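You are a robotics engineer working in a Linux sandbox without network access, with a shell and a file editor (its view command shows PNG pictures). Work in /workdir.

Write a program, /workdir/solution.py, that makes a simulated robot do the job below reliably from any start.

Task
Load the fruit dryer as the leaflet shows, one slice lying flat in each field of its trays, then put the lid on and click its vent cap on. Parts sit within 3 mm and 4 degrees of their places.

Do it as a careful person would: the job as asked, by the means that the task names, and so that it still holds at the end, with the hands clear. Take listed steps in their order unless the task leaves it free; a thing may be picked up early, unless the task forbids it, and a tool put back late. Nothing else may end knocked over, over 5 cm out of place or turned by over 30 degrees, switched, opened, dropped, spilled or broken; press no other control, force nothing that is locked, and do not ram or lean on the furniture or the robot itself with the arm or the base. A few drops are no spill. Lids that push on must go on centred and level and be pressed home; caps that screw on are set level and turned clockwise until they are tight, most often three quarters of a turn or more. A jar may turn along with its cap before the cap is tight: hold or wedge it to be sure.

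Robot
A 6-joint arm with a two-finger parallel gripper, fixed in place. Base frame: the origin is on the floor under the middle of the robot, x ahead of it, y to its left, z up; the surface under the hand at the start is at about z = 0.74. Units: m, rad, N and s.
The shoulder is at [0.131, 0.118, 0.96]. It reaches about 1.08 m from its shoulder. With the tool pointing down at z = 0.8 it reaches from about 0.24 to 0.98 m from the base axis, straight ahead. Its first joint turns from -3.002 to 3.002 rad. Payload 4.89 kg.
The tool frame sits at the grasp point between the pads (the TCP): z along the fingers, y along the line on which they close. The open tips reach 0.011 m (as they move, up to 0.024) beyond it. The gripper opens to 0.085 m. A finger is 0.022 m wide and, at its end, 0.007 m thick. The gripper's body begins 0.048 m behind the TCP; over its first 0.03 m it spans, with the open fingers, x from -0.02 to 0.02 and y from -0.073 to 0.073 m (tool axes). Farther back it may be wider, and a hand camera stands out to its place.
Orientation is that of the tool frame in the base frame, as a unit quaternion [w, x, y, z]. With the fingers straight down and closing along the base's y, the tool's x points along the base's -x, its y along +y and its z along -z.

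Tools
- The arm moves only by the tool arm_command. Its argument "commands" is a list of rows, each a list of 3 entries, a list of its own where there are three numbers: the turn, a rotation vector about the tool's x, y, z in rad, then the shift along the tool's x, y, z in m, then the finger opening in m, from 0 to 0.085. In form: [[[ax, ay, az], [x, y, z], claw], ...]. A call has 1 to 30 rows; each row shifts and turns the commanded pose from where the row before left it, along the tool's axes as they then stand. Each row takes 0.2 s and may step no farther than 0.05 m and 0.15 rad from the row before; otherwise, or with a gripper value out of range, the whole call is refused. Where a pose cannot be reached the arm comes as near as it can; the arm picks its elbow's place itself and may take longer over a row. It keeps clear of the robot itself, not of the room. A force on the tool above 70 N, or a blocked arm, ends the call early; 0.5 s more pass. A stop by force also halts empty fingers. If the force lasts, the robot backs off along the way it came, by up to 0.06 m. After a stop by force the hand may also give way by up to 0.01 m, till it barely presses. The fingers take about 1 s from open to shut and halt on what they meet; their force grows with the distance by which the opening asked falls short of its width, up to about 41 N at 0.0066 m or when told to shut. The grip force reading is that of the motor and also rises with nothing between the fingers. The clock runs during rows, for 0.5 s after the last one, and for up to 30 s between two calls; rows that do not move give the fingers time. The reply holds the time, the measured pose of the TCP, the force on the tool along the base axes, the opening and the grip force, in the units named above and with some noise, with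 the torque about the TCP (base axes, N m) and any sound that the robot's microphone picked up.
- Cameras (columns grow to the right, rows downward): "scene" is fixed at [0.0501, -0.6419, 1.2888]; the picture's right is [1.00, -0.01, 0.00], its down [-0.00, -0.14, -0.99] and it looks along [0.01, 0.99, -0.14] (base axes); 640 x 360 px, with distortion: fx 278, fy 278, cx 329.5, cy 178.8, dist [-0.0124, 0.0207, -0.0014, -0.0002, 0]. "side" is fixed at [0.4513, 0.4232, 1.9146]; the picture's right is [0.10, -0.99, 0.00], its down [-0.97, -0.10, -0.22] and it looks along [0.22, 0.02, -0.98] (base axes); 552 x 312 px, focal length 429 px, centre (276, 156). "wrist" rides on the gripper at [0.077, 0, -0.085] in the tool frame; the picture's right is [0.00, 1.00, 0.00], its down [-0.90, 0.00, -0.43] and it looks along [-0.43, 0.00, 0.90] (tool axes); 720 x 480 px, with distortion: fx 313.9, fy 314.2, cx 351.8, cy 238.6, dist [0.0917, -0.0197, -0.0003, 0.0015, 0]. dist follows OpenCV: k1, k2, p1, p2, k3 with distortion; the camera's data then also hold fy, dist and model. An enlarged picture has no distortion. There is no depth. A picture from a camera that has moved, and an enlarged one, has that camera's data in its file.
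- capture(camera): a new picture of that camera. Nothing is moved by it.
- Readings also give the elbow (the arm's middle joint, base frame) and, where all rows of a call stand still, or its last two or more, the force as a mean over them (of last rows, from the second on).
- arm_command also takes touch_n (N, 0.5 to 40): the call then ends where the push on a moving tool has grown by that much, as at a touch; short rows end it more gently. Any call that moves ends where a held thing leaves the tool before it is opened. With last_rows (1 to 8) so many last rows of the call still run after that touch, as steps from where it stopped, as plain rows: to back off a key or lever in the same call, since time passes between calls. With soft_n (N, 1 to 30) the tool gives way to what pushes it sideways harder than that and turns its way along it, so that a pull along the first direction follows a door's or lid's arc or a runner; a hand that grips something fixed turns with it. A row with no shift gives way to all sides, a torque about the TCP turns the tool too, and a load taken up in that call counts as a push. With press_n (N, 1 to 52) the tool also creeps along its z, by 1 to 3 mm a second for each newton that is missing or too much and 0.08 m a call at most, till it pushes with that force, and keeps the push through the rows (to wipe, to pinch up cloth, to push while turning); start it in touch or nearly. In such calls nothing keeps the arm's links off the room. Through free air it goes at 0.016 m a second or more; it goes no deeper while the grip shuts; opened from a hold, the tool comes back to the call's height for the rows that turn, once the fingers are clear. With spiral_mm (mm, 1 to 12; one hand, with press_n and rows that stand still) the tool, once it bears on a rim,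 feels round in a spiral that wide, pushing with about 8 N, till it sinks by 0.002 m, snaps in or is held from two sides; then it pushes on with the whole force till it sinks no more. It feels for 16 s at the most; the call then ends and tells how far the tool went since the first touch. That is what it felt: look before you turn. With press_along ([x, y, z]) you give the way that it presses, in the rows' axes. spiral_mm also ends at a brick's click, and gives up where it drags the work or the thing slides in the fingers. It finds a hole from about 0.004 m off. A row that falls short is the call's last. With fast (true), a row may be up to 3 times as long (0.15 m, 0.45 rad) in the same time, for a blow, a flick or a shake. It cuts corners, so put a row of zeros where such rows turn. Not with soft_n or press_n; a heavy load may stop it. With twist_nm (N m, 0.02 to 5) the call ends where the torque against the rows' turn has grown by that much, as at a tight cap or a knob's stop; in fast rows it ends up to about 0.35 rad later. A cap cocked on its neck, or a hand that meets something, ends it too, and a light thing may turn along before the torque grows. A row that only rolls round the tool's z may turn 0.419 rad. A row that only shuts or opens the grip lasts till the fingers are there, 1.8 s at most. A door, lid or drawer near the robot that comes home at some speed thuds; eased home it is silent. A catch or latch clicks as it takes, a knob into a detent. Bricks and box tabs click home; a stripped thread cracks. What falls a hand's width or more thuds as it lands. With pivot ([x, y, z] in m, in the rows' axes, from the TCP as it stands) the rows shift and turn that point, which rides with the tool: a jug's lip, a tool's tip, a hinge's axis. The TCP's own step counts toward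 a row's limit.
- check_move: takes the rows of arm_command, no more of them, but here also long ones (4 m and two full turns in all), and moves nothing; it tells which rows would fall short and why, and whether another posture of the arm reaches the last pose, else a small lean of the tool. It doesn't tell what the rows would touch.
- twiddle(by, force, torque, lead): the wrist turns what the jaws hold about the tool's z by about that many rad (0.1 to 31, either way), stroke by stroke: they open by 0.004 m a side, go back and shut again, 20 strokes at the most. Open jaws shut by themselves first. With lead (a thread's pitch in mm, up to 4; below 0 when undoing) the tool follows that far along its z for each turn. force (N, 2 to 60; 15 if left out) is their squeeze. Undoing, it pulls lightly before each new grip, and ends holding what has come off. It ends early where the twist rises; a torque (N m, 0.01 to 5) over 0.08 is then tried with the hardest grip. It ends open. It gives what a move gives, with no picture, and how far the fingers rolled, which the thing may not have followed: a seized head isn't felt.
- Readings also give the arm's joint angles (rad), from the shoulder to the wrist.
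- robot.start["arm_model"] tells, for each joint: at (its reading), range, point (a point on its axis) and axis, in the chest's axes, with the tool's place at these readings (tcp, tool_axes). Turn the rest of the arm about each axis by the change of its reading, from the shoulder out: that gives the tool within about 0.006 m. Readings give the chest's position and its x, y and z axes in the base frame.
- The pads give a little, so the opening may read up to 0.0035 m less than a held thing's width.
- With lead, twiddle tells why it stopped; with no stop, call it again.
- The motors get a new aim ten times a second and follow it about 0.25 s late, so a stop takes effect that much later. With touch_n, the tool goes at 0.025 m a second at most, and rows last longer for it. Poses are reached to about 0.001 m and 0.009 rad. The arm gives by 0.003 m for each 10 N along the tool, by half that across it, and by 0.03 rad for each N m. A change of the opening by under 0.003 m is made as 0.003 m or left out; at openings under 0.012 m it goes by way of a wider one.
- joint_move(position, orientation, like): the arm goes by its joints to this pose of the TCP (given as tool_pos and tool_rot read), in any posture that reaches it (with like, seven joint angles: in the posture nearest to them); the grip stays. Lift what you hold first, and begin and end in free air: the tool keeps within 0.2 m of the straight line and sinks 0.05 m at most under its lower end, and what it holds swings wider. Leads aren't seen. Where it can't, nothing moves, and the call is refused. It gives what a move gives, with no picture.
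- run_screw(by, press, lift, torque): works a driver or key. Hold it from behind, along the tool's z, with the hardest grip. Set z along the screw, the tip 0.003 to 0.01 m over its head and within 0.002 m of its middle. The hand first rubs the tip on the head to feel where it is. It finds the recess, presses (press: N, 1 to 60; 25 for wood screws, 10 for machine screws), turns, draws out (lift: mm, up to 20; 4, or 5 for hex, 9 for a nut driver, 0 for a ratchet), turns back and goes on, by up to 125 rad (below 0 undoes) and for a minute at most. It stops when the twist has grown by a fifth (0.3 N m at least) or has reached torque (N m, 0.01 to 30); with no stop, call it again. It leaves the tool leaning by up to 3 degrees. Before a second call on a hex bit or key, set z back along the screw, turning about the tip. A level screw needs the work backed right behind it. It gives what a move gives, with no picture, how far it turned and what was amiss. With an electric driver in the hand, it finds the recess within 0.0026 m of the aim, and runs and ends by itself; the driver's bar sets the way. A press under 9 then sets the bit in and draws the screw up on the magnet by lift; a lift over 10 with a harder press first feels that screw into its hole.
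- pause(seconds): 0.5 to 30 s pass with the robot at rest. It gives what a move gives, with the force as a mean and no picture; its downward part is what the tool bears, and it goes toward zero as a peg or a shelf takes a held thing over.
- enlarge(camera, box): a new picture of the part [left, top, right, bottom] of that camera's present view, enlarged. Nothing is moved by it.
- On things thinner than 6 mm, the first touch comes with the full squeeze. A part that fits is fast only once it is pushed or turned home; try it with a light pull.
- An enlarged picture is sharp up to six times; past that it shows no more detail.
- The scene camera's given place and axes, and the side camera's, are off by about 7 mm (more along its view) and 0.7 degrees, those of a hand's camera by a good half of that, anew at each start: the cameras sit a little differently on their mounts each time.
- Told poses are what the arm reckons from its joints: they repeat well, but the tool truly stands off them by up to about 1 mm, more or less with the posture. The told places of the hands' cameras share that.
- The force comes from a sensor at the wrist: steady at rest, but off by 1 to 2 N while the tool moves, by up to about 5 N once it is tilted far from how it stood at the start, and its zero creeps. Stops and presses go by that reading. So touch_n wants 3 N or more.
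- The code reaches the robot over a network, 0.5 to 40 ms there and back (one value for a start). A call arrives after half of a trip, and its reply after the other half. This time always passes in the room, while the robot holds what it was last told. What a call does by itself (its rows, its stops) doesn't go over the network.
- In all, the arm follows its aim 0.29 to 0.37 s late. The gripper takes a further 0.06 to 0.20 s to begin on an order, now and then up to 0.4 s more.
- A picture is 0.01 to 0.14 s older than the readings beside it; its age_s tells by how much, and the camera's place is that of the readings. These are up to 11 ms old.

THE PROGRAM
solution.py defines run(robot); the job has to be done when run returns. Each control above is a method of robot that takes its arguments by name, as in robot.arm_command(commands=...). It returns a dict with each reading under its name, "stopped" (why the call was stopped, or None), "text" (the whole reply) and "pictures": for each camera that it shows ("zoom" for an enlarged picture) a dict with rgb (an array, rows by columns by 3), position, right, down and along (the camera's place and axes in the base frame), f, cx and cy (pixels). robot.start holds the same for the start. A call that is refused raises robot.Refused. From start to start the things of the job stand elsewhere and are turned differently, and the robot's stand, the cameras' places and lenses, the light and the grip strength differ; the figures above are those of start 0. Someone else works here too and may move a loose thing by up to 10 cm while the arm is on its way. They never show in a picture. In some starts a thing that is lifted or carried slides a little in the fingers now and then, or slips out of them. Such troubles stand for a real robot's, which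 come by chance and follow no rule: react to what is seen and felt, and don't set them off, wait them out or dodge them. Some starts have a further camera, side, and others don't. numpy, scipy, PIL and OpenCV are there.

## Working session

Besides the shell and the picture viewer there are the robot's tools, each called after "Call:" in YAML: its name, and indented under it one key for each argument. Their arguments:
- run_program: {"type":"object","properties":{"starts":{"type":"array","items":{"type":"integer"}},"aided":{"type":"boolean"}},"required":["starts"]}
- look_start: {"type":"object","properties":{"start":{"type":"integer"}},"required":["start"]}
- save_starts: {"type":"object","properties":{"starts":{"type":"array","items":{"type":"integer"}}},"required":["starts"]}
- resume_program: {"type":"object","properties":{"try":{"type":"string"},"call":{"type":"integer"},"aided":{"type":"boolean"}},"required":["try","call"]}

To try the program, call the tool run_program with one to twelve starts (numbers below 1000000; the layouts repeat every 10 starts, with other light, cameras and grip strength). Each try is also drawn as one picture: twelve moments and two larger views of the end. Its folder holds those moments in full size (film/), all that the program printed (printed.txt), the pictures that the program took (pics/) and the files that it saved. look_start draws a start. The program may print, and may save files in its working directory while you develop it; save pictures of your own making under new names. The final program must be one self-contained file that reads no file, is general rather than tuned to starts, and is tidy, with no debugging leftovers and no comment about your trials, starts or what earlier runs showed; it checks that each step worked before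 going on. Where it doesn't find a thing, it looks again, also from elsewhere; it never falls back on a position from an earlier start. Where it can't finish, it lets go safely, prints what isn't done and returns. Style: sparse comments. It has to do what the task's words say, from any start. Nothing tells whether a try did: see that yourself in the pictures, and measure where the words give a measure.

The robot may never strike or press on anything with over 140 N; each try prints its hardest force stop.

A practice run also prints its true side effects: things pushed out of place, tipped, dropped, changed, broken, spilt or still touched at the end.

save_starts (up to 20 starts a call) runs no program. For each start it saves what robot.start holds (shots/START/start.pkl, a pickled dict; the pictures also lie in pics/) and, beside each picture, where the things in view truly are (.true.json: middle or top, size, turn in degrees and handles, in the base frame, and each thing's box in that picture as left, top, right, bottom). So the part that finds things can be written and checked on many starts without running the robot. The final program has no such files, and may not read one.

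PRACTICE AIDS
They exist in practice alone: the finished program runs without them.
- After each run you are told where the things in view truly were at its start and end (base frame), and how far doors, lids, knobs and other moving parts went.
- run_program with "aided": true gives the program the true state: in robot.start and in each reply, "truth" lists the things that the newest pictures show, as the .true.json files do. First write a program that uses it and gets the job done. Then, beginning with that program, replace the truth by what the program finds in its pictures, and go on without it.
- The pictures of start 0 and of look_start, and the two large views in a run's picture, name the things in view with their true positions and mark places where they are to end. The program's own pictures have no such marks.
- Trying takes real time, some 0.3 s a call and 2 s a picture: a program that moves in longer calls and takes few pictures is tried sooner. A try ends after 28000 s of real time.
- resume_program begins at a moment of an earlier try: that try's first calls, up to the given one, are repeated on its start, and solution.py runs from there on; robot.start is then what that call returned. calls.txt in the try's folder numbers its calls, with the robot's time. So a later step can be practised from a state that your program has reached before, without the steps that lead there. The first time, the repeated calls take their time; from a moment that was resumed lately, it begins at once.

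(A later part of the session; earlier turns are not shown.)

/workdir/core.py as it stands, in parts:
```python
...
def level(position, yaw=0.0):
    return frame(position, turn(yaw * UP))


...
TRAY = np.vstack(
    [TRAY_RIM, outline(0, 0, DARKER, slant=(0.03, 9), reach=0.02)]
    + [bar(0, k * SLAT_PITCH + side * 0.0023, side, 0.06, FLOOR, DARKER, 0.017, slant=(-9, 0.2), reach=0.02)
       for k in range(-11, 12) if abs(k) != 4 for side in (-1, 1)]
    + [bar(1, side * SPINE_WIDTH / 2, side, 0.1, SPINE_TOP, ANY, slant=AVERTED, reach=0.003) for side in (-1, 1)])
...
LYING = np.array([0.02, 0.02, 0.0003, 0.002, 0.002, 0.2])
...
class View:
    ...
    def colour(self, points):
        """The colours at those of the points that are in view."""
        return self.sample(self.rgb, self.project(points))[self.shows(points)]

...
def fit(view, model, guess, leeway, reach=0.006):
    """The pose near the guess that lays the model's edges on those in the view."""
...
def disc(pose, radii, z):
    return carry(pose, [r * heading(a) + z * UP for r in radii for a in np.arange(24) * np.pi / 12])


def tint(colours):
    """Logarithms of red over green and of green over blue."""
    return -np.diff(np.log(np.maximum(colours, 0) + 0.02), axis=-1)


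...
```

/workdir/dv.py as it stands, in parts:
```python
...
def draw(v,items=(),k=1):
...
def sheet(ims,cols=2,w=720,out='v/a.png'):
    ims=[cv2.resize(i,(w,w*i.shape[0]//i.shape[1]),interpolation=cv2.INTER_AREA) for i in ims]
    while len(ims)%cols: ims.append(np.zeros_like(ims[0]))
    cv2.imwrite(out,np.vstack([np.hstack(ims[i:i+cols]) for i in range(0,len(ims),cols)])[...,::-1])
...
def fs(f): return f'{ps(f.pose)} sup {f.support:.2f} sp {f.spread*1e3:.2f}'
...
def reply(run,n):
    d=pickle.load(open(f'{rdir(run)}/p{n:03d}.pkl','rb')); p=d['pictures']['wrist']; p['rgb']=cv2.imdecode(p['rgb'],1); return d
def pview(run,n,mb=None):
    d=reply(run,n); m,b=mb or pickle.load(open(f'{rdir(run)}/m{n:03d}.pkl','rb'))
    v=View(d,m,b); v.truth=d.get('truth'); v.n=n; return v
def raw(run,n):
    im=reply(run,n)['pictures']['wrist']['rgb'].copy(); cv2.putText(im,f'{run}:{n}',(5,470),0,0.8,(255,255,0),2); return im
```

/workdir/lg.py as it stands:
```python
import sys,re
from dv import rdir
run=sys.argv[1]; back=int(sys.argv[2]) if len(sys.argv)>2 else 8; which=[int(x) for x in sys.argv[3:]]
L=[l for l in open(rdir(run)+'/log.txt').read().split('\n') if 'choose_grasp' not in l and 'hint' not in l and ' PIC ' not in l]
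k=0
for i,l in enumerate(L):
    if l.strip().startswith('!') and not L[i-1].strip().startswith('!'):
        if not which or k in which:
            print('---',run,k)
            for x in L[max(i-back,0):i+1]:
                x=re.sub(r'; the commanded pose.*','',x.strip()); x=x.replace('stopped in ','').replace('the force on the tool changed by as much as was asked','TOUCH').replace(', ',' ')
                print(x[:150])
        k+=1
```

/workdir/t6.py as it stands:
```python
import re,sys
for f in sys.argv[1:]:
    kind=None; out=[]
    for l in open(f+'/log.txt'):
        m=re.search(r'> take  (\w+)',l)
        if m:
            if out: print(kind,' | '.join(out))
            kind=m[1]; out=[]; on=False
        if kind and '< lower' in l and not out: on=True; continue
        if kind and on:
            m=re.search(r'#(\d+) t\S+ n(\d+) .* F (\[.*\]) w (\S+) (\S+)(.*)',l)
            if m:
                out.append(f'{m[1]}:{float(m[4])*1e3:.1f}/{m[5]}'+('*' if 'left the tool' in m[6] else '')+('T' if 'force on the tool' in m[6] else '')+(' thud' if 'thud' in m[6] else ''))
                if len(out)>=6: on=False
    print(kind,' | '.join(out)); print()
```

```bash
cd /workdir && cat > tr.py <<'E'
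from dv import *
run,name=sys.argv[1],sys.argv[2]
for n in range(int(sys.argv[3]),int(sys.argv[4])+1):
    d=reply(run,n); print(n,d['time_s'],[(*x['centre'],x['yaw'],x['tilt']) for x in d['truth'] if name in x['name']])
E
python tr.py 15/0 tray 14 19; python tr.py 15/7 tray 14 19; python tr.py 15/6 tray 14 17; python lg.py 15/7 6 0; python t6.py runs/015_start{3,8,7}
```

```text
14 57.7 [(0.564, 0.706, 0.756, -89.0, 0), (0.763, 0.716, 0.756, -89.0, 0)]
15 61.4 [(0.564, 0.706, 0.756, -89.0, 0), (0.763, 0.716, 0.756, -89.0, 0)]
16 76.6 [(0.533, 0.701, 0.756, -92.0, 0), (0.763, 0.716, 0.756, -89.0, 0)]
17 80.4 [(0.533, 0.701, 0.756, -92.0, 0), (0.763, 0.716, 0.756, -89.0, 0)]
18 82.5 [(0.533, 0.701, 0.756, -92.0, 0), (0.763, 0.716, 0.756, -89.0, 0)]
19 91.3 [(0.533, 0.701, 0.756, -92.0, 0), (0.763, 0.716, 0.756, -89.0, 0)]
14 56.6 [(0.558, 0.717, 0.756, -93.0, 0), (0.775, 0.72, 0.756, -89.0, 0)]
15 60.0 [(0.558, 0.717, 0.756, -93.0, 0), (0.775, 0.72, 0.756, -89.0, 0)]
16 73.9 [(0.589, 0.724, 0.756, -94.0, 0), (0.775, 0.72, 0.756, -89.0, 0)]
17 77.3 [(0.589, 0.724, 0.756, -94.0, 0), (0.775, 0.72, 0.756, -89.0, 0)]
18 79.3 [(0.589, 0.724, 0.756, -94.0, 0), (0.775, 0.72, 0.756, -89.0, 0)]
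19 88.6 [(0.589, 0.724, 0.756, -94.0, 0), (0.775, 0.72, 0.756, -89.0, 0)]
14 55.7 [(0.566, 0.722, 0.756, -89.0, 0), (0.774, 0.714, 0.756, -89.0, 0)]
15 59.0 [(0.566, 0.722, 0.756, -89.0, 0), (0.774, 0.714, 0.756, -89.0, 0)]
16 61.0 [(0.566, 0.722, 0.756, -89.0, 0), (0.774, 0.714, 0.756, -89.0, 0)]
17 70.2 [(0.566, 0.722, 0.756, -89.0, 0), (0.774, 0.714, 0.756, -89.0, 0)]
--- 15/7 0
#29 t60.0 n13 [0.5572 0.7166 0.875] F [0.3 -0.4 0.8] w 0.0296 0.0
fit V15 1134 [0.5575 0.7162 0.7403 y86.7 t0.0] -> [0.5575 0.7167 0.7401 y86.7 t0.1] sup 1.00 sp 0.07
#31 t61.4 n3 [0.5575 0.7167 0.8154] F [0.2 -0.1 1.0] w 0.0296 0.0
#32 t64.5 n12 [0.5577 0.7166 0.7753] F [0.3 -0.7 0.6] w 0.0296 0.0
< lower  [0.5575 0.7167 0.7756 y-93.3 t180.0] 0.0000 = -0.0003
#33 t65.8 n1 [0.5577 0.7166 0.7753] F [0.4 -0.5 0.8] w 0.0 22.8
! take Mishap('the fingers missed the tray')
tray 33:4.8/24.9 | 34:4.8/24.8 | 36:4.8/24.9T | 37:18.7/0.1 | 38:18.7/0.1 | 39:85.2/0.1
pineapple 46:70.3/0.1 | 47:57.1/4.4 | 48:57.1/4.3 | 50:57.1/4.4T | 51:59.5/0.0 | 52:60.0/0.0
pineapple 58:70.8/0.1 | 59:55.6/19.2 | 60:55.2/0.1* | 61:55.2/0.1 | 62:55.2/0.3T | 63:60.4/0.1
pineapple 72:70.3/0.1 | 73:56.4/3.1 | 74:56.4/3.4 | 76:56.4/3.4 | 77:60.4/0.1 | 78:60.4/0.1
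pineapple 84:70.3/0.0 | 85:55.9/1.9 | 86:55.9/1.1 | 88:55.9/1.4 | 89:60.0/0.1 | 90:60.0/0.0
pineapple 96:71.2/0.0 | 97:64.8/0.0* | 98:65.5/1.0 | 99:56.9/3.5 | 101:56.9/3.2 | 102:59.5/0.0
pineapple 109:70.3/0.0 | 110:57.1/3.6 | 111:55.2/0.1* | 112:55.2/0.0 | 113:55.2/0.0 | 114:60.4/0.0
pineapple 131:70.3/0.2 | 132:57.1/4.4 | 133:57.1/3.6 | 135:57.6/4.9T | 136:57.1/5.0 | 137:57.1/4.2
pineapple 147:71.2/0.0 | 148:57.1/5.5 | 149:57.1/5.5 | 151:57.1/5.8T | 152:57.1/4.9 | 153:57.1/5.9
pineapple 163:70.3/0.0 | 164:57.1/4.7 | 165:57.1/4.0 | 167:57.1/4.6T | 168:57.1/4.0 | 169:57.1/4.6

tray 33:4.7/28.4 | 34:4.7/27.6 | 36:4.7/28.3T | 37:18.7/0.1 | 38:18.7/0.1 | 39:85.0/0.1
pineapple 46:70.9/0.1 | 47:57.2/5.4 | 48:57.2/6.1 | 50:57.2/6.5 | 51:59.8/0.1 | 52:59.8/0.1
pineapple 58:70.6/0.1 | 59:56.9/3.8 | 60:55.1/0.1* | 61:55.1/0.0 | 62:55.1/0.2T | 63:60.5/0.0
pineapple 72:70.6/0.0 | 73:56.5/2.2 | 74:56.5/2.0 | 76:56.5/2.0 | 77:60.1/0.0 | 78:60.1/0.1
pineapple 84:71.3/0.1 | 85:56.2/2.2 | 86:56.2/1.1 | 88:56.2/1.2 | 89:59.8/0.1 | 90:59.8/0.1
pineapple 96:70.6/0.1 | 97:56.9/3.2 | 98:55.1/0.2* | 99:55.1/0.0 | 100:55.1/0.1 | 101:60.5/0.0
pineapple 118:70.6/0.1 | 119:56.9/3.9 | 120:56.9/3.5 | 122:56.9/4.3 | 123:59.8/0.1 | 124:59.8/0.1
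pineapple 130:70.6/0.0 | 131:57.2/4.0 | 132:57.2/4.3 | 134:57.2/4.5T | 135:59.8/0.0 | 136:59.8/0.1

tray 33:0.0/22.8 | 34:6.0/0.1 | 35:6.0/0.1 | 36:85.3/0.0 | 37:85.3/0.1
tray 51:4.7/25.8 | 52:4.7/26.3 | 54:4.7/26.4T | 55:18.7/0.0 | 56:18.7/0.0 | 57:85.3/0.0
pineapple 64:71.2/0.0 | 65:57.2/3.5 | 66:57.2/2.7 | 68:57.2/2.6 | 69:60.1/0.1 | 70:60.1/0.1
pineapple 76:69.9/0.0 | 77:56.4/1.9 | 78:56.4/2.1 | 80:56.4/3.1 | 81:60.1/0.1 | 82:60.1/0.0
pineapple 88:69.9/0.0 | 89:57.2/3.7 | 90:57.2/4.4 | 92:57.2/4.8 | 93:60.1/0.1 | 94:60.1/0.1
pineapple 100:70.7/0.2 | 101:56.4/2.2 | 102:56.4/1.0 | 104:56.4/1.6 | 105:60.1/0.0 | 106:60.3/0.1
pineapple 112:70.5/0.0 | 113:56.4/3.4 | 114:56.4/3.0 | 116:56.4/3.2 | 117:60.1/0.0 | 118:60.3/0.1
pineapple 134:70.5/0.0 | 135:57.2/4.5 | 136:57.2/4.3 | 138:57.2/4.1 | 139:59.5/0.2 | 140:60.1/0.1
tray 156:4.7/26.0 | 157:4.7/26.1 | 159:4.7/25.7T | 160:18.7/0.0 | 161:18.7/0.1 | 162:84.8/0.2
orange 169:68.9/0.1 | 170:54.9/2.2 | 171:54.3/1.8 | 173:54.9/1.9 | 174:58.5/0.1 | 175:58.5/0.0
orange 181:68.4/0.1 | 182:54.3/2.2 | 183:54.3/2.3 | 185:54.3/2.0 | 186:58.0/0.1 | 187:58.0/0.0
orange 193:68.4/0.2 | 194:54.3/3.1 | 195:54.1/1.8 | 197:54.1/1.9 | 198:58.0/0.1 | 199:58.0/0.0
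kiwi 205:59.3/0.0 | 206:43.9/1.0* | 207:43.7/0.8 | 208:43.7/0.9 | 210:43.7/0.8 | 211:47.6/0.0
kiwi 218:58.5/0.1 | 219:43.9/0.9 | 220:43.7/0.1 | 222:43.7/0.5 | 223:43.7/0.8* | 224:47.6/0.0
kiwi 233:58.5/0.0 | 234:43.7/0.6 | 235:43.7/1.2 | 237:43.7/0.5 | 238:47.6/0.0 | 239:47.6/0.0
kiwi 245:58.5/0.1 | 246:43.7/1.2 | 247:43.7/1.0 | 249:43.7/0.9 | 250:43.7/1.1 | 251:43.7/1.1
kiwi 261:58.5/0.0 | 262:43.7/0.5 | 263:43.7/0.3 | 265:43.7/0.3 | 266:43.7/0.8 | 267:43.7/1.0
kiwi 277:58.5/0.2 | 278:43.7/1.3 | 279:43.7/0.2 | 281:43.7/0.7 | 282:43.7/0.9 | 283:43.7/0.5
kiwi 293:58.5/0.0 | 294:43.7/1.5 | 295:43.7/0.3 | 297:43.7/0.7 | 298:43.7/0.6 | 299:43.7/1.2*
kiwi 309:58.5/0.0 | 310:43.7/0.6 | 311:43.7/1.0 | 313:43.7/0.9 | 314:43.7/1.2 | 315:43.7/1.0
```

```bash
cd /workdir && python tr.py 15/8 pine 32 33 | cut -c1-300; python tr.py 15/3 pine 36 36 | cut -c1-300; grep -A2 "PIC 15" runs/015_start6/log.txt | cut -c1-150; cat > t14.py <<'E'
from dv import *
ims=[raw('15/8',33),raw('15/3',37),]
for run,n,g in (('15/0',64,level((0.7680,0.4501,0.8248),np.radians(-95.3))),('15/6',39,level((0.7798,0.4563,0.7978),np.radians(-88.5)))):
    v=pview(run,n); f=fit(v,TRAY,g,LYING); print(fs(f)); ims.append(draw(v,[(TRAY,f.pose)]))
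sheet(ims)
E
python t14.py
```

```text
32 211.4 [(0.761, 0.25, 0.757, -87.0, 0), (0.695, 0.301, 0.768, 2.0, 90), (0.803, 0.506, 0.812, 47.0, 0), (0.769, 0.082, 0.757, 114.0, 0), (0.806, 0.358, 0.812, -179.0, 0), (0.804, 0.43, 0.812, -116.0, 0)]
33 213.9 [(0.761, 0.25, 0.757, -87.0, 0), (0.695, 0.301, 0.768, 2.0, 90), (0.803, 0.506, 0.812, 47.0, 0), (0.769, 0.082, 0.757, 114.0, 0), (0.806, 0.358, 0.812, -179.0, 0), (0.804, 0.43, 0.812, -116.0, 0)]
36 242.7 [(0.761, 0.258, 0.757, -90.0, 0), (0.727, 0.515, 0.812, -23.0, 0), (0.803, 0.515, 0.812, 44.0, 0), (0.729, 0.404, 0.817, 132.0, 0), (0.804, 0.367, 0.812, 179.0, 0), (0.804, 0.442, 0.812, -116.0, 0)]
    #30 PIC 15
    fit V15 1134 [0.5657 0.7227 0.7398 y90.8 t0.0] -> [0.5653 0.7224 0.7396 y90.8 t0.0] sup 0.60 sp 0.09
    > look_again  tray [0.5657 0.7227 0.7398 y90.8 t0.0]
[0.7681 0.4501 0.8248 yaw -95.33 tilt 0.08] sup 0.32 sp 0.10
[0.7798 0.4563 0.7978 yaw -88.46 tilt 0.11] sup 0.58 sp 0.09
```

View /workdir/v/a.png

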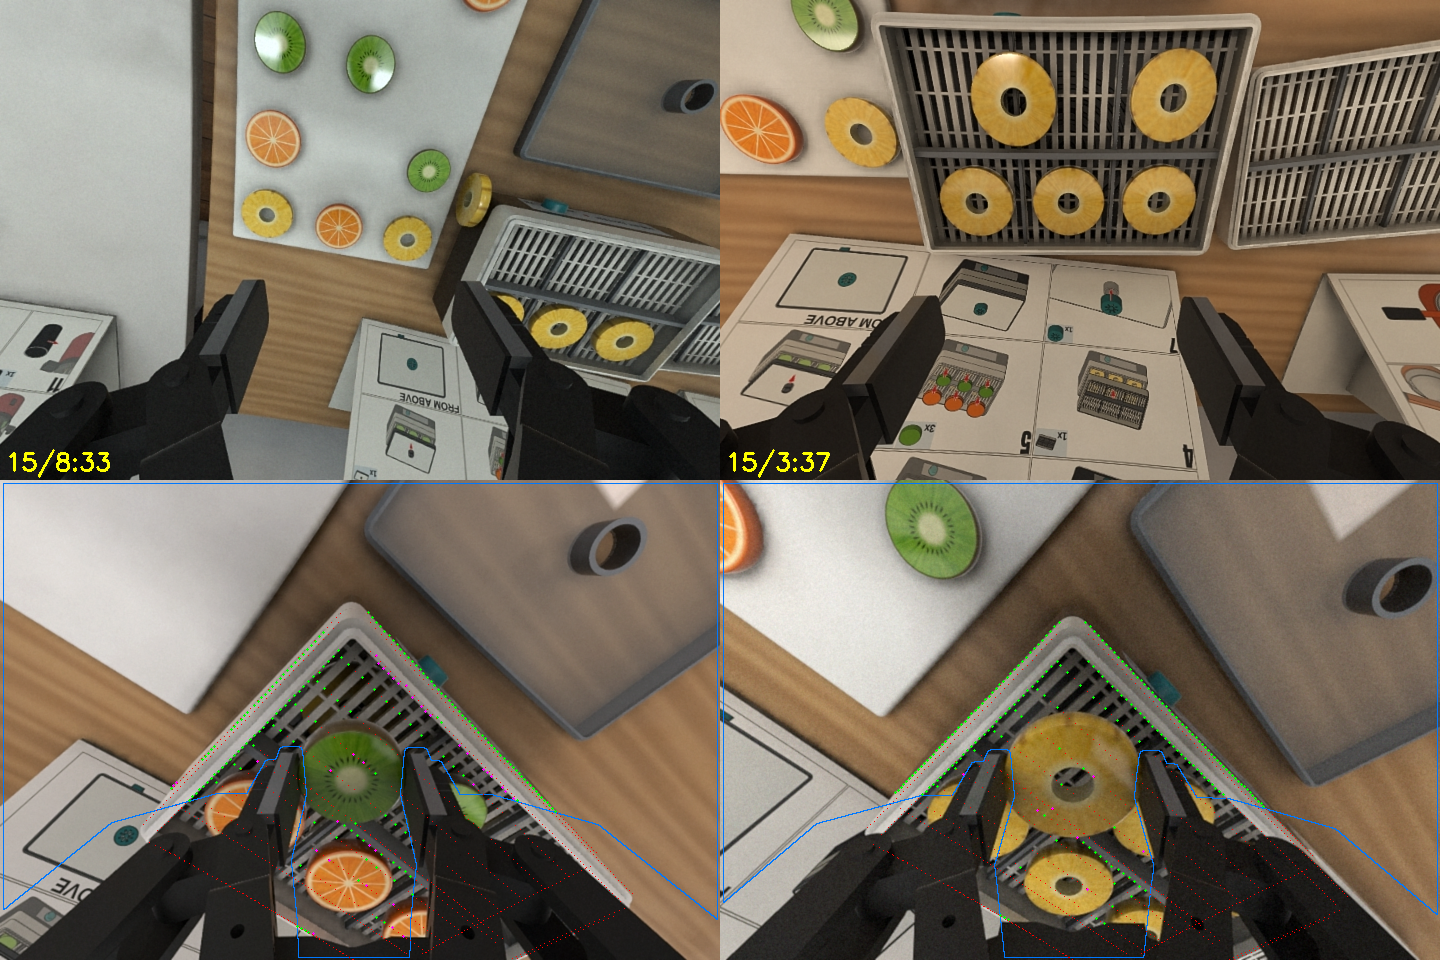

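```bash
cd /workdir && cat > t15.py <<'E'
from dv import *
runs=['13/0','13/1','13/2','13/3','15/4','15/6','15/7','15/8']
ims=[]
for run in runs:
    o=run
    T={k:[] for k in ('pineapple','orange','kiwi','wood','cap')}
    for n in (9,10,11,12):
        v=pview(run,n)
        for x in v.truth:
            k=x['name'].split()[0]
            if k in T: T[k].append(tint(v.colour(disc(level(np.array(x['centre'])-[0,0,.005]),(.012,.015,.019),.01))))
        T['wood'].append(tint(v.colour(np.array([(x,y,.74) for x in np.arange(.66,.8,.01) for y in (.88,.9)]+[(x,y,.74) for x in np.arange(.5,.65,.01) for y in (.575,.58)]))))
    for k in T:
        if not T[k]: continue
        t=np.vstack(T[k]); h=np.degrees(np.arctan2(t[:,1],t[:,0])); r=np.hypot(*t.T)
        o+=f" | {k[:4]} h{np.percentile(h,[10,50,90]).round().astype(int)} r{np.percentile(r,[10,50,90]).round(2)}"
    print(o)
E
python t15.py
```

```text
13/0 | pine h[71 75 77] r[0.34 0.67 0.88] | oran h[53 58 62] r[0.65 0.85 1.05] | kiwi h[105 107 109] r[0.62 0.81 1.05] | wood h[46 50 52] r[0.28 0.38 0.41]
13/1 | pine h[66 75 77] r[0.25 0.68 0.93] | oran h[51 57 64] r[0.64 0.85 1.25] | kiwi h[104 107 109] r[0.63 0.84 1.18] | wood h[44 50 55] r[0.27 0.39 0.44]
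13/2 | pine h[74 77 78] r[0.44 0.7  0.88] | oran h[54 59 63] r[0.63 0.81 1.03] | kiwi h[106 107 109] r[0.68 0.91 1.07] | wood h[48 54 58] r[0.28 0.39 0.44]
13/3 | pine h[73 76 78] r[0.27 0.7  0.94] | oran h[52 57 65] r[0.58 0.83 1.2 ] | kiwi h[104 107 110] r[0.62 0.84 1.14] | wood h[46 51 54] r[0.24 0.38 0.42]
15/4 | pine h[72 76 78] r[0.34 0.66 0.86] | oran h[54 59 63] r[0.63 0.84 1.03] | kiwi h[106 107 109] r[0.66 0.84 1.04] | wood h[48 53 56] r[0.05 0.37 0.43]
15/6 | pine h[74 77 79] r[0.41 0.65 0.85] | oran h[56 60 64] r[0.65 0.84 1.03] | kiwi h[105 107 109] r[0.57 0.81 1.05] | wood h[41 51 56] r[0.05 0.36 0.42]
15/7 | pine h[76 80 88] r[0.22 0.61 0.82] | oran h[55 63 68] r[0.49 0.72 1.02] | kiwi h[105 107 110] r[0.57 0.82 1.1 ] | wood h[29 50 54] r[0.03 0.3  0.4 ]
15/8 | pine h[71 75 77] r[0.32 0.69 0.9 ] | oran h[52 57 64] r[0.63 0.81 1.16] | kiwi h[104 107 110] r[0.54 0.79 1.15] | wood h[32 50 54] r[0.03 0.33 0.42]
```

```bash
cd /workdir && wc -l src/*.py && cat src/a_geo.py src/b_vis.py
```

```text
  173 src/a_geo.py
  316 src/b_vis.py
   95 src/c_arm.py
  245 src/d_bench.py
  310 src/e_job.py
 1139 total
"""Loads the fruit dryer as its leaflet shows, by the hand camera and by touch.

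A part's frame lies in the middle of its underside, x along its long side.
The dryer's y points away from its knob. Poses are 4 x 4 matrices.
"""
from collections import namedtuple
from itertools import product

import cv2
import numpy as np
from scipy.ndimage import gaussian_filter1d
from scipy.spatial.transform import Rotation

HALF_LENGTH, HALF_WIDTH = 0.118, 0.082
BASE_HEIGHT, TRAY_PITCH, LIP = 0.058, 0.028, 0.005
FLOOR, RIB_TOP, SPINE_TOP = 0.009, 0.014, 0.026
RIB_AT, SLAT_PITCH, SPINE_WIDTH, WALL_WIDTH = 0.037, 0.00925, 0.005, 0.007
FRAME_TOP, GLASS_TOP, NECK_TOP, NECK_RADIUS = 0.016, 0.018, 0.036, 0.014
CAP_RADIUS, CAP_HEIGHT = 0.019, 0.020
SLICE_HEIGHT = 0.010
SLICE_RADIUS = {'pineapple': 0.029, 'orange': 0.028, 'kiwi': 0.023}

BACK_ROW = [(x, 0.039) for x in (-0.074, 0.0, 0.074)]
FRONT_ROW = [(x, -0.039) for x in (-0.074, 0.0, 0.074)]
LEAFLET = [
    dict.fromkeys(BACK_ROW + FRONT_ROW, 'pineapple'),
    {**dict.fromkeys(BACK_ROW, 'orange'), **dict.fromkeys(FRONT_ROW, 'kiwi')},
]

OPEN = 0.085
UP = np.array([0.0, 0.0, 1.0])


class Mishap(Exception):
    """A step went wrong; it may be tried again after a new look."""


class Unfinished(Exception):
    """A step could not be done."""


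# ---------------------------------------------------------------- geometry

def frame(position, rotation=np.eye(3)):
    pose = np.eye(4)
    pose[:3, :3], pose[:3, 3] = rotation, position
    return pose


def turn(vector):
    return cv2.Rodrigues(np.asarray(vector, float))[0]


def turn_vector(rotation):
    return Rotation.from_matrix(rotation).as_rotvec()


def level(position, yaw=0.0):
    return frame(position, turn(yaw * UP))


def carry(pose, points):
    return np.asarray(points) @ pose[:3, :3].T + pose[:3, 3]


def shifted(pose, shift):
    return frame(pose[:3, 3] + shift, pose[:3, :3])


def altered(pose, change):
    return frame(pose[:3, 3] + change[:3], turn(change[3:6]) @ pose[:3, :3])


def change_to(goal, pose):
    return np.r_[goal[:3, 3] - pose[:3, 3], turn_vector(goal[:3, :3] @ pose[:3, :3].T)]


def raised(pose, height):
    return shifted(pose, height * UP)


def heading(angle):
    return np.array([np.cos(angle), np.sin(angle), 0.0])


def wrap(angle, period=2 * np.pi):
    return (angle + period / 2) % period - period / 2


def yaw_of(pose):
    return np.arctan2(pose[1, 0], pose[0, 0])


def tilt_of(pose):
    return np.arccos(np.clip(pose[2, 2], -1, 1))


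def apart(a, b):
    return np.hypot(*(a[:2, 3] - b[:2, 3]))


def alike(pose, other):
    """Of the two ways to read a half-turn symmetric part, the one nearer to other."""
    return pose if pose[:3, 0] @ other[:3, 0] >= 0 else pose @ level((0, 0, 0), np.pi)


def pointing(yaw, lean=0.0):
    """Fingers down, the camera looking along yaw, the tips leaning that way too."""
    return turn(yaw * UP) @ turn([0, -lean, 0]) @ np.diag([-1.0, 1.0, -1.0])


def tip_length(width):
    return np.interp(width, [0.007, 0.025, 0.0464, 0.0585, 0.0665, 0.085],
                     [0.0235, 0.0232, 0.021, 0.0189, 0.0168, 0.0102])


def hand_hulls(width):
    """Convex pieces of the fingers and the palm, in the tool frame."""
    inner, tip = width / 2, tip_length(width)
    pieces = [
        [(0.011, inner, inner + 0.0065, tip), (0.011, inner, inner + 0.0065, tip - 0.038)],
        [(0.0075, inner, inner + 0.012, tip - 0.004), (0.0075, inner, inner + 0.014, tip - 0.036)],
        [(0.019, inner - 0.001, inner + 0.016, tip - 0.038),
         (0.019, inner - 0.004, inner + 0.037, tip - 0.048),
         (0.019, 0.008, 0.066 + inner / 6, -0.075)],
        [(0.030, 0.0, 0.036, -0.066), (0.038, 0.0, 0.066, -0.1)],
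    ]
    return [np.array([(sx * x, side * y, z) for x, near, far, z in piece
                      for y in (near, far) for sx in (-1, 1)])
            for piece in pieces for side in (-1, 1)]


def hand_points(width):
    camera = np.array(list(product((0.05, 0.105), (-0.025, 0.025), (-0.065, -0.12))))
    points = []
    for hull in hand_hulls(width) + [camera]:
        first, second = np.triu_indices(len(hull))
        points += [hull[first] + share * (hull[second] - hull[first]) for share in (0, 1 / 3, 2 / 3)]
    return np.unique(np.vstack(points).round(4), axis=0)


Block = namedtuple('Block', 'pose half_x half_y height corner', defaults=[0.0])


def clearance(points, blocks):
    """The least distance from the points to the blocks; negative inside one."""
    least = np.inf
    for block in blocks:
        local = carry(np.linalg.inv(block.pose), points)
        out = np.abs(local[:, :2]) - (block.half_x, block.half_y) + block.corner
        beside = np.hypot(*np.maximum(out, 0).T) + np.minimum(out.max(1), 0) - block.corner
        least = min(least, np.maximum(beside, local[:, 2] - block.height).min())
    return least


def part_block(pose, height):
    return Block(pose, HALF_LENGTH, HALF_WIDTH, height, 0.008)


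def round_block(pose, radius, height):
    return Block(pose, radius, radius, height, radius)


def tray_blocks(pose):
    rim, wall = TRAY_PITCH + LIP, WALL_WIDTH / 2
    blocks = [part_block(pose, FLOOR), Block(pose, HALF_LENGTH, SPINE_WIDTH / 2, SPINE_TOP)]
    for side in (-1, 1):
        blocks += [Block(pose @ level((side * (HALF_LENGTH - wall), 0, 0)), wall, HALF_WIDTH, rim),
                   Block(pose @ level((0, side * (HALF_WIDTH - wall), 0)), HALF_LENGTH, wall, rim),
                   Block(pose @ level((side * RIB_AT, 0, 0)), 0.0015, HALF_WIDTH, RIB_TOP)]
    return blocks


# ---------------------------------------------------------------- the parts' edges

# An edge's cue is how the Lab colour changes across it, outward; ANY takes any change.
LIGHTER, DARKER, ANY = (1, 0, 0), (-1, 0, 0), (0, 0, 0)
ALWAYS, FACING, AVERTED = (-9, 9), (0.1, 9), (-9, 0.1)


def edges(points, normals, z, cue, slant=ALWAYS, reach=1.0):
    """Rows of point, normal, cue, the slants of view that show it, and its search limit."""
    return np.array([[*point, z, *normal, 0, *cue, *slant, reach]
                     for point, normal in zip(points, normals)], float)


def bar(axis, at, side, half, z, cue, step=0.005, **options):
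    along = np.linspace(-half, half, int(2 * half / step) + 1)
    order = slice(None, None, -1 if axis else 1)
    return edges([(at, t)[order] for t in along], [(side, 0)[order]] * len(along), z, cue, **options)


def outline(inset, z, cue, **options):
    half = (HALF_LENGTH - inset, HALF_WIDTH - inset)
    return np.vstack([bar(axis, side * half[axis], side, half[1 - axis] - 0.009, z, cue, 0.003, **options)
                      for axis in (0, 1) for side in (-1, 1)])


def circle(radius, z, cue, count=60, **options):
    normals = np.array([heading(a)[:2] for a in np.arange(count) * 2 * np.pi / count])
    return edges(radius * normals, normals, z, cue, **options)


GRILLE = np.vstack([circle(r, BASE_HEIGHT, ANY) for r in np.arange(0.008, 0.056, 0.002)])
BASE = np.vstack(
    [outline(0.010, BASE_HEIGHT, DARKER, slant=(-9, 0.45)),
     outline(0.007, BASE_HEIGHT + LIP, DARKER, slant=(0.75, 9))]
    + [circle(r + step, BASE_HEIGHT + 0.0005, cue, 40, reach=0.0035)
       for r in (0.028, 0.044, 0.052) for step, cue in ((0, DARKER), (0.004, LIGHTER))])
TRAY_RIM = np.vstack([outline(WALL_WIDTH, TRAY_PITCH + LIP, LIGHTER),
                      outline(0, TRAY_PITCH, DARKER, slant=(-0.9, 0.03))])
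TRAY = np.vstack(
    [TRAY_RIM, outline(0, 0, DARKER, slant=(0.03, 9), reach=0.02)]
    + [bar(0, k * SLAT_PITCH + side * 0.0023, side, 0.06, FLOOR, DARKER, 0.017, slant=(-9, 0.2), reach=0.02)
       for k in range(-11, 12) if abs(k) != 4 for side in (-1, 1)]
    + [bar(1, side * SPINE_WIDTH / 2, side, 0.1, SPINE_TOP, ANY, slant=AVERTED, reach=0.003) for side in (-1, 1)])
RIB_FEET = np.vstack([bar(0, x, 1, 0.06, FLOOR, ANY)[:, :3] for x in (-RIB_AT, RIB_AT)])
LID_FRAME = np.vstack([outline(0, FRAME_TOP, (0, 0.3, 1)), outline(0.005, FRAME_TOP, (0, -0.3, -1))])
LID = np.vstack([outline(0, FRAME_TOP, ANY, slant=(-9, 0.03)), outline(0, 0, ANY, slant=(0.03, 9)),
                 outline(0.005, FRAME_TOP, ANY, slant=(-0.1, 9), reach=0.02),
                 outline(0.003, 0, ANY, slant=(-9, -0.2), reach=0.02)])
CAP = np.vstack([circle(CAP_RADIUS - 0.0003, CAP_HEIGHT - 0.0007, (0, 1, 0.3), slant=(-9, 0)),
                 circle(CAP_RADIUS, 0, (0, 1, 0.3), slant=(0, 9))])
SLICE_OUTLINES = {fruit: circle(SLICE_RADIUS[fruit], SLICE_HEIGHT, cue) for fruit, cue in
                  (('pineapple', (0, 0, -1)), ('orange', (0, -0.7, -0.7)), ('kiwi', (0, 0.7, -0.7)))}
SLICES = {
    'pineapple': np.vstack([circle(0.0287, SLICE_HEIGHT, (0, 0, -1), slant=AVERTED),
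                            circle(0.009, SLICE_HEIGHT, (0.9, 0, 0.4), 36),
                            circle(0.0283, 0, (0, 0, -1), slant=(0.42, 9), reach=0.02)]),
    'orange': np.vstack([circle(0.0233, SLICE_HEIGHT, (0.6, -0.6, -0.5)),
                         circle(0.0263, SLICE_HEIGHT, (-0.8, 0.6, 0), reach=0.02)]),
    'kiwi': np.vstack([circle(0.0224, SLICE_HEIGHT, (0, 1, 0)),
                       circle(0.007, SLICE_HEIGHT, (-0.8, -0.6, 0), 24, reach=0.02)]),
}
HUES = {'orange': (30, 73), 'pineapple': (63, 93), 'kiwi': (93, 135)}

# How far a pose may be from its guess: x, y, z, then turns about them.
LYING = np.array([0.02, 0.02, 0.0003, 0.002, 0.002, 0.2])
LOOSE = np.array([0.02, 0.02, 0.02, 0.2, 0.2, 0.2])


# ---------------------------------------------------------------- vision

def tool_pose(reply):
    w, x, y, z = reply['tool_rot']
    return frame(reply['tool_pos'], Rotation.from_quat([x, y, z, w]).as_matrix())


def camera_pose(picture):
    axes = np.column_stack([picture[name] for name in ('right', 'down', 'along')])
    return frame(picture['position'], Rotation.from_matrix(axes).as_matrix())


class View:
    """One picture of the hand camera."""

    def __init__(self, reply, mount, balance):
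        picture = reply['pictures']['wrist']
        self.tool, self.told = tool_pose(reply), camera_pose(picture)
        self.pose = self.told @ mount
        self.focal = np.array([picture['f'], picture.get('fy', picture['f'])])
        self.centre = np.array([picture['cx'], picture['cy']])
        self.dist = picture.get('dist', np.zeros(5))
        rgb = picture['rgb'].astype(np.float32) * np.float32(balance)
        self.clear = np.zeros(rgb.shape[:2], np.uint8)
        self.clear[3:-3, 3:-3] = 1
        for hull in hand_hulls(reply['width']):
            self.hide(carry(self.tool, hull))
        self.rgb = rgb * np.float32(0.6 / max(np.percentile(rgb[self.clear > 0].mean(1), 85), 1))
        self.lab = cv2.cvtColor(np.clip(self.rgb, 0, 1), cv2.COLOR_RGB2Lab)
        smooth = cv2.GaussianBlur(self.lab, (0, 0), 0.8)
        self.slopes = [cv2.Sobel(smooth, cv2.CV_32F, dx, 1 - dx, scale=1 / 8) for dx in (1, 0)]

    def project(self, points, pose=None):
        pose = self.pose if pose is None else pose
        local = (points - pose[:3, 3]) @ pose[:3, :3]
        x, y = np.moveaxis(local[..., :2] / np.maximum(local[..., 2:], 1e-3), -1, 0)
        k1, k2, p1, p2, k3 = self.dist
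        r2 = np.minimum(x * x + y * y, 2.5)
        gain = 1 + r2 * (k1 + r2 * (k2 + r2 * k3))
        bent = np.stack([x * gain + 2 * p1 * x * y + p2 * (r2 + 2 * x * x),
                         y * gain + 2 * p2 * x * y + p1 * (r2 + 2 * y * y)], -1)
        return np.clip(bent * self.focal + self.centre, -5000, 5000)

    def hide(self, points):
        first, second = np.triu_indices(len(points))
        pixels = self.project((points[first] + points[second]) / 2)
        hull = cv2.convexHull(pixels.round().astype(np.int32))
        cv2.fillConvexPoly(self.clear, hull, 0)
        cv2.polylines(self.clear, [hull], True, 0, 5)

    @staticmethod
    def sample(image, pixels):
        grid = pixels.astype(np.float32)
        if not grid.size:
            return np.zeros(grid.shape[:-1] + image.shape[2:], image.dtype)
        if grid.ndim == 2:
            return cv2.remap(image, grid[None], None, cv2.INTER_LINEAR)[0]
        return cv2.remap(image, grid, None, cv2.INTER_LINEAR)

    def shows(self, points):
        return self.sample(self.clear, self.project(np.atleast_2d(points))) > 0

    def colour(self, points):
        """The colours at those of the points that are in view."""
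        return self.sample(self.rgb, self.project(points))[self.shows(points)]

    def strips(self, model, pose, reach, count):
        """The strength of an edge along a short line across each visible edge point."""
        model = model[model[:, 11] >= reach]
        points, normals, axis = carry(pose, model[:, :3]), model[:, 3:6] @ pose[:3, :3].T, pose[:3, 2]
        eye = self.pose[:3, 3] - points
        slant = (eye * normals).sum(1) / np.maximum(eye @ axis, 1e-3)
        seen = (slant >= model[:, 9]) & (slant < model[:, 10]) & self.shows(points)
        model, points, normals = model[seen], points[seen], normals[seen]
        pixels = self.project(points)
        along = self.project(points + 1e-3 * np.cross(axis, normals)) - pixels
        along /= np.linalg.norm(along, axis=1, keepdims=True) + 1e-9
        across = along[:, ::-1] * (1, -1)
        scale = ((self.project(points + 1e-3 * normals) - pixels) * across).sum(1) * 1e3
        across *= np.sign(scale)[:, None]
        step = np.maximum(np.abs(scale) * reach, 2) / (count // 2)
        grid = pixels[:, None] + np.outer(step, np.arange(count) - count // 2)[..., None] * across[:, None]
        slope = sum(self.sample(image, grid + shift * along[:, None]) * across[:, None, i:i + 1]
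                    for i, image in enumerate(self.slopes) for shift in (-1.5, 0, 1.5)) / 3
        cue = model[:, None, 6:9]
        strength = np.where(cue.any(2), (slope * cue).sum(2), np.linalg.norm(slope, axis=2))
        return Trace(model, pixels, across), step, strength * self.sample(self.clear, grid)

    def trace(self, model, pose, reach):
        """The edge points found within reach, and the plain ones looked for."""
        line, step, strength = self.strips(model, pose, reach, 21)
        middle = strength[:, 1:-1]
        peak = (middle >= strength[:, :-2]) & (middle > strength[:, 2:]) & (middle > 0.6)
        rank = peak * np.sqrt(np.abs(middle)) * (1 - 0.5 * np.linspace(-0.9, 0.9, 19) ** 2)
        found = np.flatnonzero(rank.any(1))
        best = rank[found].argmax(1) + 1
        before, top, after = (strength[found, best + k] for k in (-1, 0, 1))
        offset = step[found] * (best - 10 + (before - after) / (2 * (before - 2 * top + after)))
        pixels = line.pixels[found] + offset[:, None] * line.across[found]
        return Trace(line.model[found], pixels, line.across[found]), line.model[line.model[:, 11] == 1]

    def misfit(self, trace, pose, camera=None):
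        return ((self.project(carry(pose, trace.model[:, :3]), camera) - trace.pixels) * trace.across).sum(1)

    def plan(self, z, around, span, cell):
        """The picture laid on the plane at height z, and where it shows that plane."""
        steps = np.arange(-int(span / cell) * 2, int(span / cell) * 2) * cell / 2 + cell / 4
        x, y = np.meshgrid(around[0] + steps, around[1] + steps, indexing='ij')
        pixels = self.project(np.dstack([x, y, np.full_like(x, z)]))
        lab, clear = (cv2.resize(self.sample(image, pixels), None, fx=0.5, fy=0.5, interpolation=cv2.INTER_AREA)
                      for image in (self.lab, self.clear))
        return lab, cv2.erode(clear, np.ones((5, 5))), np.array(around[:2]) + steps[0] + cell / 4

    def scan(self, model, z, yaws=(0.0,), around=None, within=0.4, count=4):
        """Level poses at height z where the model's edges fit best, with their scores."""
        cell, top = 0.002, np.median(model[:, 2])
        if around is None:
            around = self.pose[:3, 3] + self.pose[:3, 2] * 0.6 * (self.pose[2, 3] - z)
        half = int(np.hypot(*model[:, :2].T).max() / cell) + 2
        lab, clear, origin = self.plan(z + top, around, within + half * cell, cell)
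        lab = cv2.GaussianBlur(lab, (0, 0), 0.6)
        dx, dy = (cv2.Sobel(lab, cv2.CV_32F, 1 - i, i, scale=1 / 8) for i in (1, 0))
        cue = model[0, 6:9]
        if cue.any():
            first, second = (d @ np.float32(cue) for d in (dx, dy))
            size = np.hypot(first, second) + 1.0
        else:
            first, second = (dx * dx - dy * dy).sum(2), 2 * (dx * dy).sum(2)
            size = (dx * dx + dy * dy).sum(2) + 1.0
        fields = [field * clear / size for field in (first, second)]
        best, best_yaw = np.full(clear.shape, -1.0), np.zeros(clear.shape)
        for yaw in yaws:
            cells = tuple((carry(level((0, 0, 0), yaw), model[:, :3])[:, :2] / cell + half).round().astype(int).T)
            angle = (np.arctan2(model[:, 4], model[:, 3]) + yaw) * (1 if cue.any() else 2)
            sign = np.sign(model[:, 6:9] @ cue) if cue.any() else 1
            score = 0
            for field, part in zip(fields, (np.cos(angle), np.sin(angle))):
                kernel = np.zeros((2 * half + 1,) * 2, np.float32)
                np.add.at(kernel, cells, sign * part / len(model))
                score = score + cv2.filter2D(field, -1, kernel, borderType=cv2.BORDER_CONSTANT)
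            best_yaw[score > best] = yaw
            best = np.maximum(best, score)
        best[:half] = best[-half:] = best[:, :half] = best[:, -half:] = -1
        places = []
        for _ in range(count):
            row, column = np.unravel_index(best.argmax(), best.shape)
            place = (*(origin + cell * np.array([row, column])), z)
            places.append((best[row, column], level(place, best_yaw[row, column])))
            cv2.circle(best, (int(column), int(row)), half // 2, -1, -1)
        return places


Trace = namedtuple('Trace', 'model pixels across')
Fit = namedtuple('Fit', 'pose support spread')


def slopes_of(function, values):
    errors = function(values)
    steps = 1e-6 * np.eye(len(values))
    return errors, np.column_stack([(function(values + step) - errors) / 1e-6 for step in steps])


def search(view, model, guess, leeway, reach):
    """The best of many poses within reach of the guess, by rounds of drawing and picking."""
    line, step, strength = view.strips(model, guess, reach, 61)
    if len(step) < 8:
        return guess
    _, slopes = slopes_of(lambda change: view.misfit(line, altered(guess, change)) / step, np.zeros(6))
    spread = np.minimum(leeway, 18 / (np.abs(slopes).max(0) + 1e-9))
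    worth = np.pad(np.maximum(strength, 0) / (np.abs(strength) + 1.5), ((0, 0), (1, 1)))
    random, best = np.random.default_rng(0), np.zeros((1, 6))
    for blur, scatter in ((2.5, 1.0), (2.0, 0.4), (1.5, 0.2), (1.0, 0.1), (0.7, 0.05)):
        draws = best[random.integers(len(best), size=1200)] + scatter * spread * random.normal(size=(1200, 6))
        draws = np.vstack([best, draws])
        cells = np.clip(draws @ slopes.T + 31.5, 0, 62).astype(int)
        score = gaussian_filter1d(worth, blur)[np.arange(len(step)), cells].mean(1)
        best = draws[np.argsort(0.002 * ((draws / leeway) ** 2).sum(1) - score)[:30]]
    return altered(guess, best[0])


def solve(misfit, values, leeway, softnesses):
    """Least squares in pixels that heeds errors less the more they exceed the softness."""
    for softness in softnesses:
        errors, slopes = slopes_of(misfit, values)
        weighted = slopes.T * min(4.0, 200 / len(errors)) / (1 + (errors / softness) ** 2)
        information = weighted @ slopes + np.diag(leeway ** -2.0)
        values = values - np.linalg.solve(information, weighted @ errors + values / leeway ** 2)
    return values, np.linalg.inv(information)


def fit(view, model, guess, leeway, reach=0.006):
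    """The pose near the guess that lays the model's edges on those in the view."""
    change = change_to(search(view, model, guess, leeway, reach) if reach > 0.003 else guess, guess)
    for reach in (0.003, 0.002, 0.0012):
        trace, sought = view.trace(model, altered(guess, change), reach)
        if min(len(trace.model), len(sought)) < 8:
            return Fit(guess, 0.0, np.inf)
        change, variance = solve(lambda values: view.misfit(trace, altered(guess, values)), change, leeway,
                                 np.maximum(reach * np.array([600, 400, 250, 250]), 0.6))
    pose = altered(guess, change)
    met = trace.model[(np.abs(view.misfit(trace, pose)) < 1) & (trace.model[:, 11] == 1)]
    met, sought = ((rows[:, 3:5] @ [(1, -1, 0, 0), (0, 0, 1, -1)] > 0.7).sum(0) for rows in (met, sought))
    weakest = min(met[sought >= 8] / sought[sought >= 8], default=0)
    return Fit(pose, (2 * met.sum() / sought.sum() + weakest) / 3, np.sqrt(np.linalg.eigvalsh(variance[:2, :2]).max()))


def disc(pose, radii, z):
    return carry(pose, [r * heading(a) + z * UP for r in radii for a in np.arange(24) * np.pi / 12])


def tint(colours):
    """Logarithms of red over green and of green over blue."""
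    return -np.diff(np.log(np.maximum(colours, 0) + 0.02), axis=-1)


def teal(colours):
    """The share of the colours that are those of the knob and the cap."""
    red, yellow = tint(colours).T
    return ((red < -0.35) & (np.abs(yellow) < 0.3)).sum() / max(len(colours), 30)


def slatted(view, pose):
    """The share of a tray's floor where the slats are lighter than the gaps beside them."""
    slats = np.array([(k * SLAT_PITCH, side * y, FLOOR) for k in range(-10, 11) if abs(k) != 4
                      for y in np.linspace(0.02, 0.06, 5) for side in (-1, 1)])
    slat, left, right = (view.sample(view.lab, view.project(carry(pose, slats + (shift, 0, 0))))[:, 0]
                         for shift in (0, SLAT_PITCH / 2, -SLAT_PITCH / 2))
    return np.mean((slat > np.maximum(left, right) + 2) & view.shows(carry(pose, slats)))


def roughness(view, pose):
    """How fast the lightness typically changes within a part's outline."""
    points = carry(pose, list(product(np.linspace(-0.095, 0.095, 24), np.linspace(-0.06, 0.06, 16), [0.008])))
    pixels = view.project(points[view.shows(points)])
    return np.median(np.r_[np.hypot(*(view.sample(image, pixels)[:, 0] for image in view.slopes)), 9])


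def has_flesh(view, fruit, pose):
    """Whether the colour there, leaving out glare, is that of the fruit."""
    tints = tint(view.colour(disc(pose, (0.013, 0.016, 0.019), SLICE_HEIGHT)))
    if len(tints) < 30:
        return False
    richness = np.hypot(*tints.T)
    red, yellow = np.median(tints[richness >= np.median(richness)], axis=0)
    least, most = HUES[fruit]
    return np.hypot(red, yellow) > 0.3 and least < np.degrees(np.arctan2(yellow, red)) < most
```

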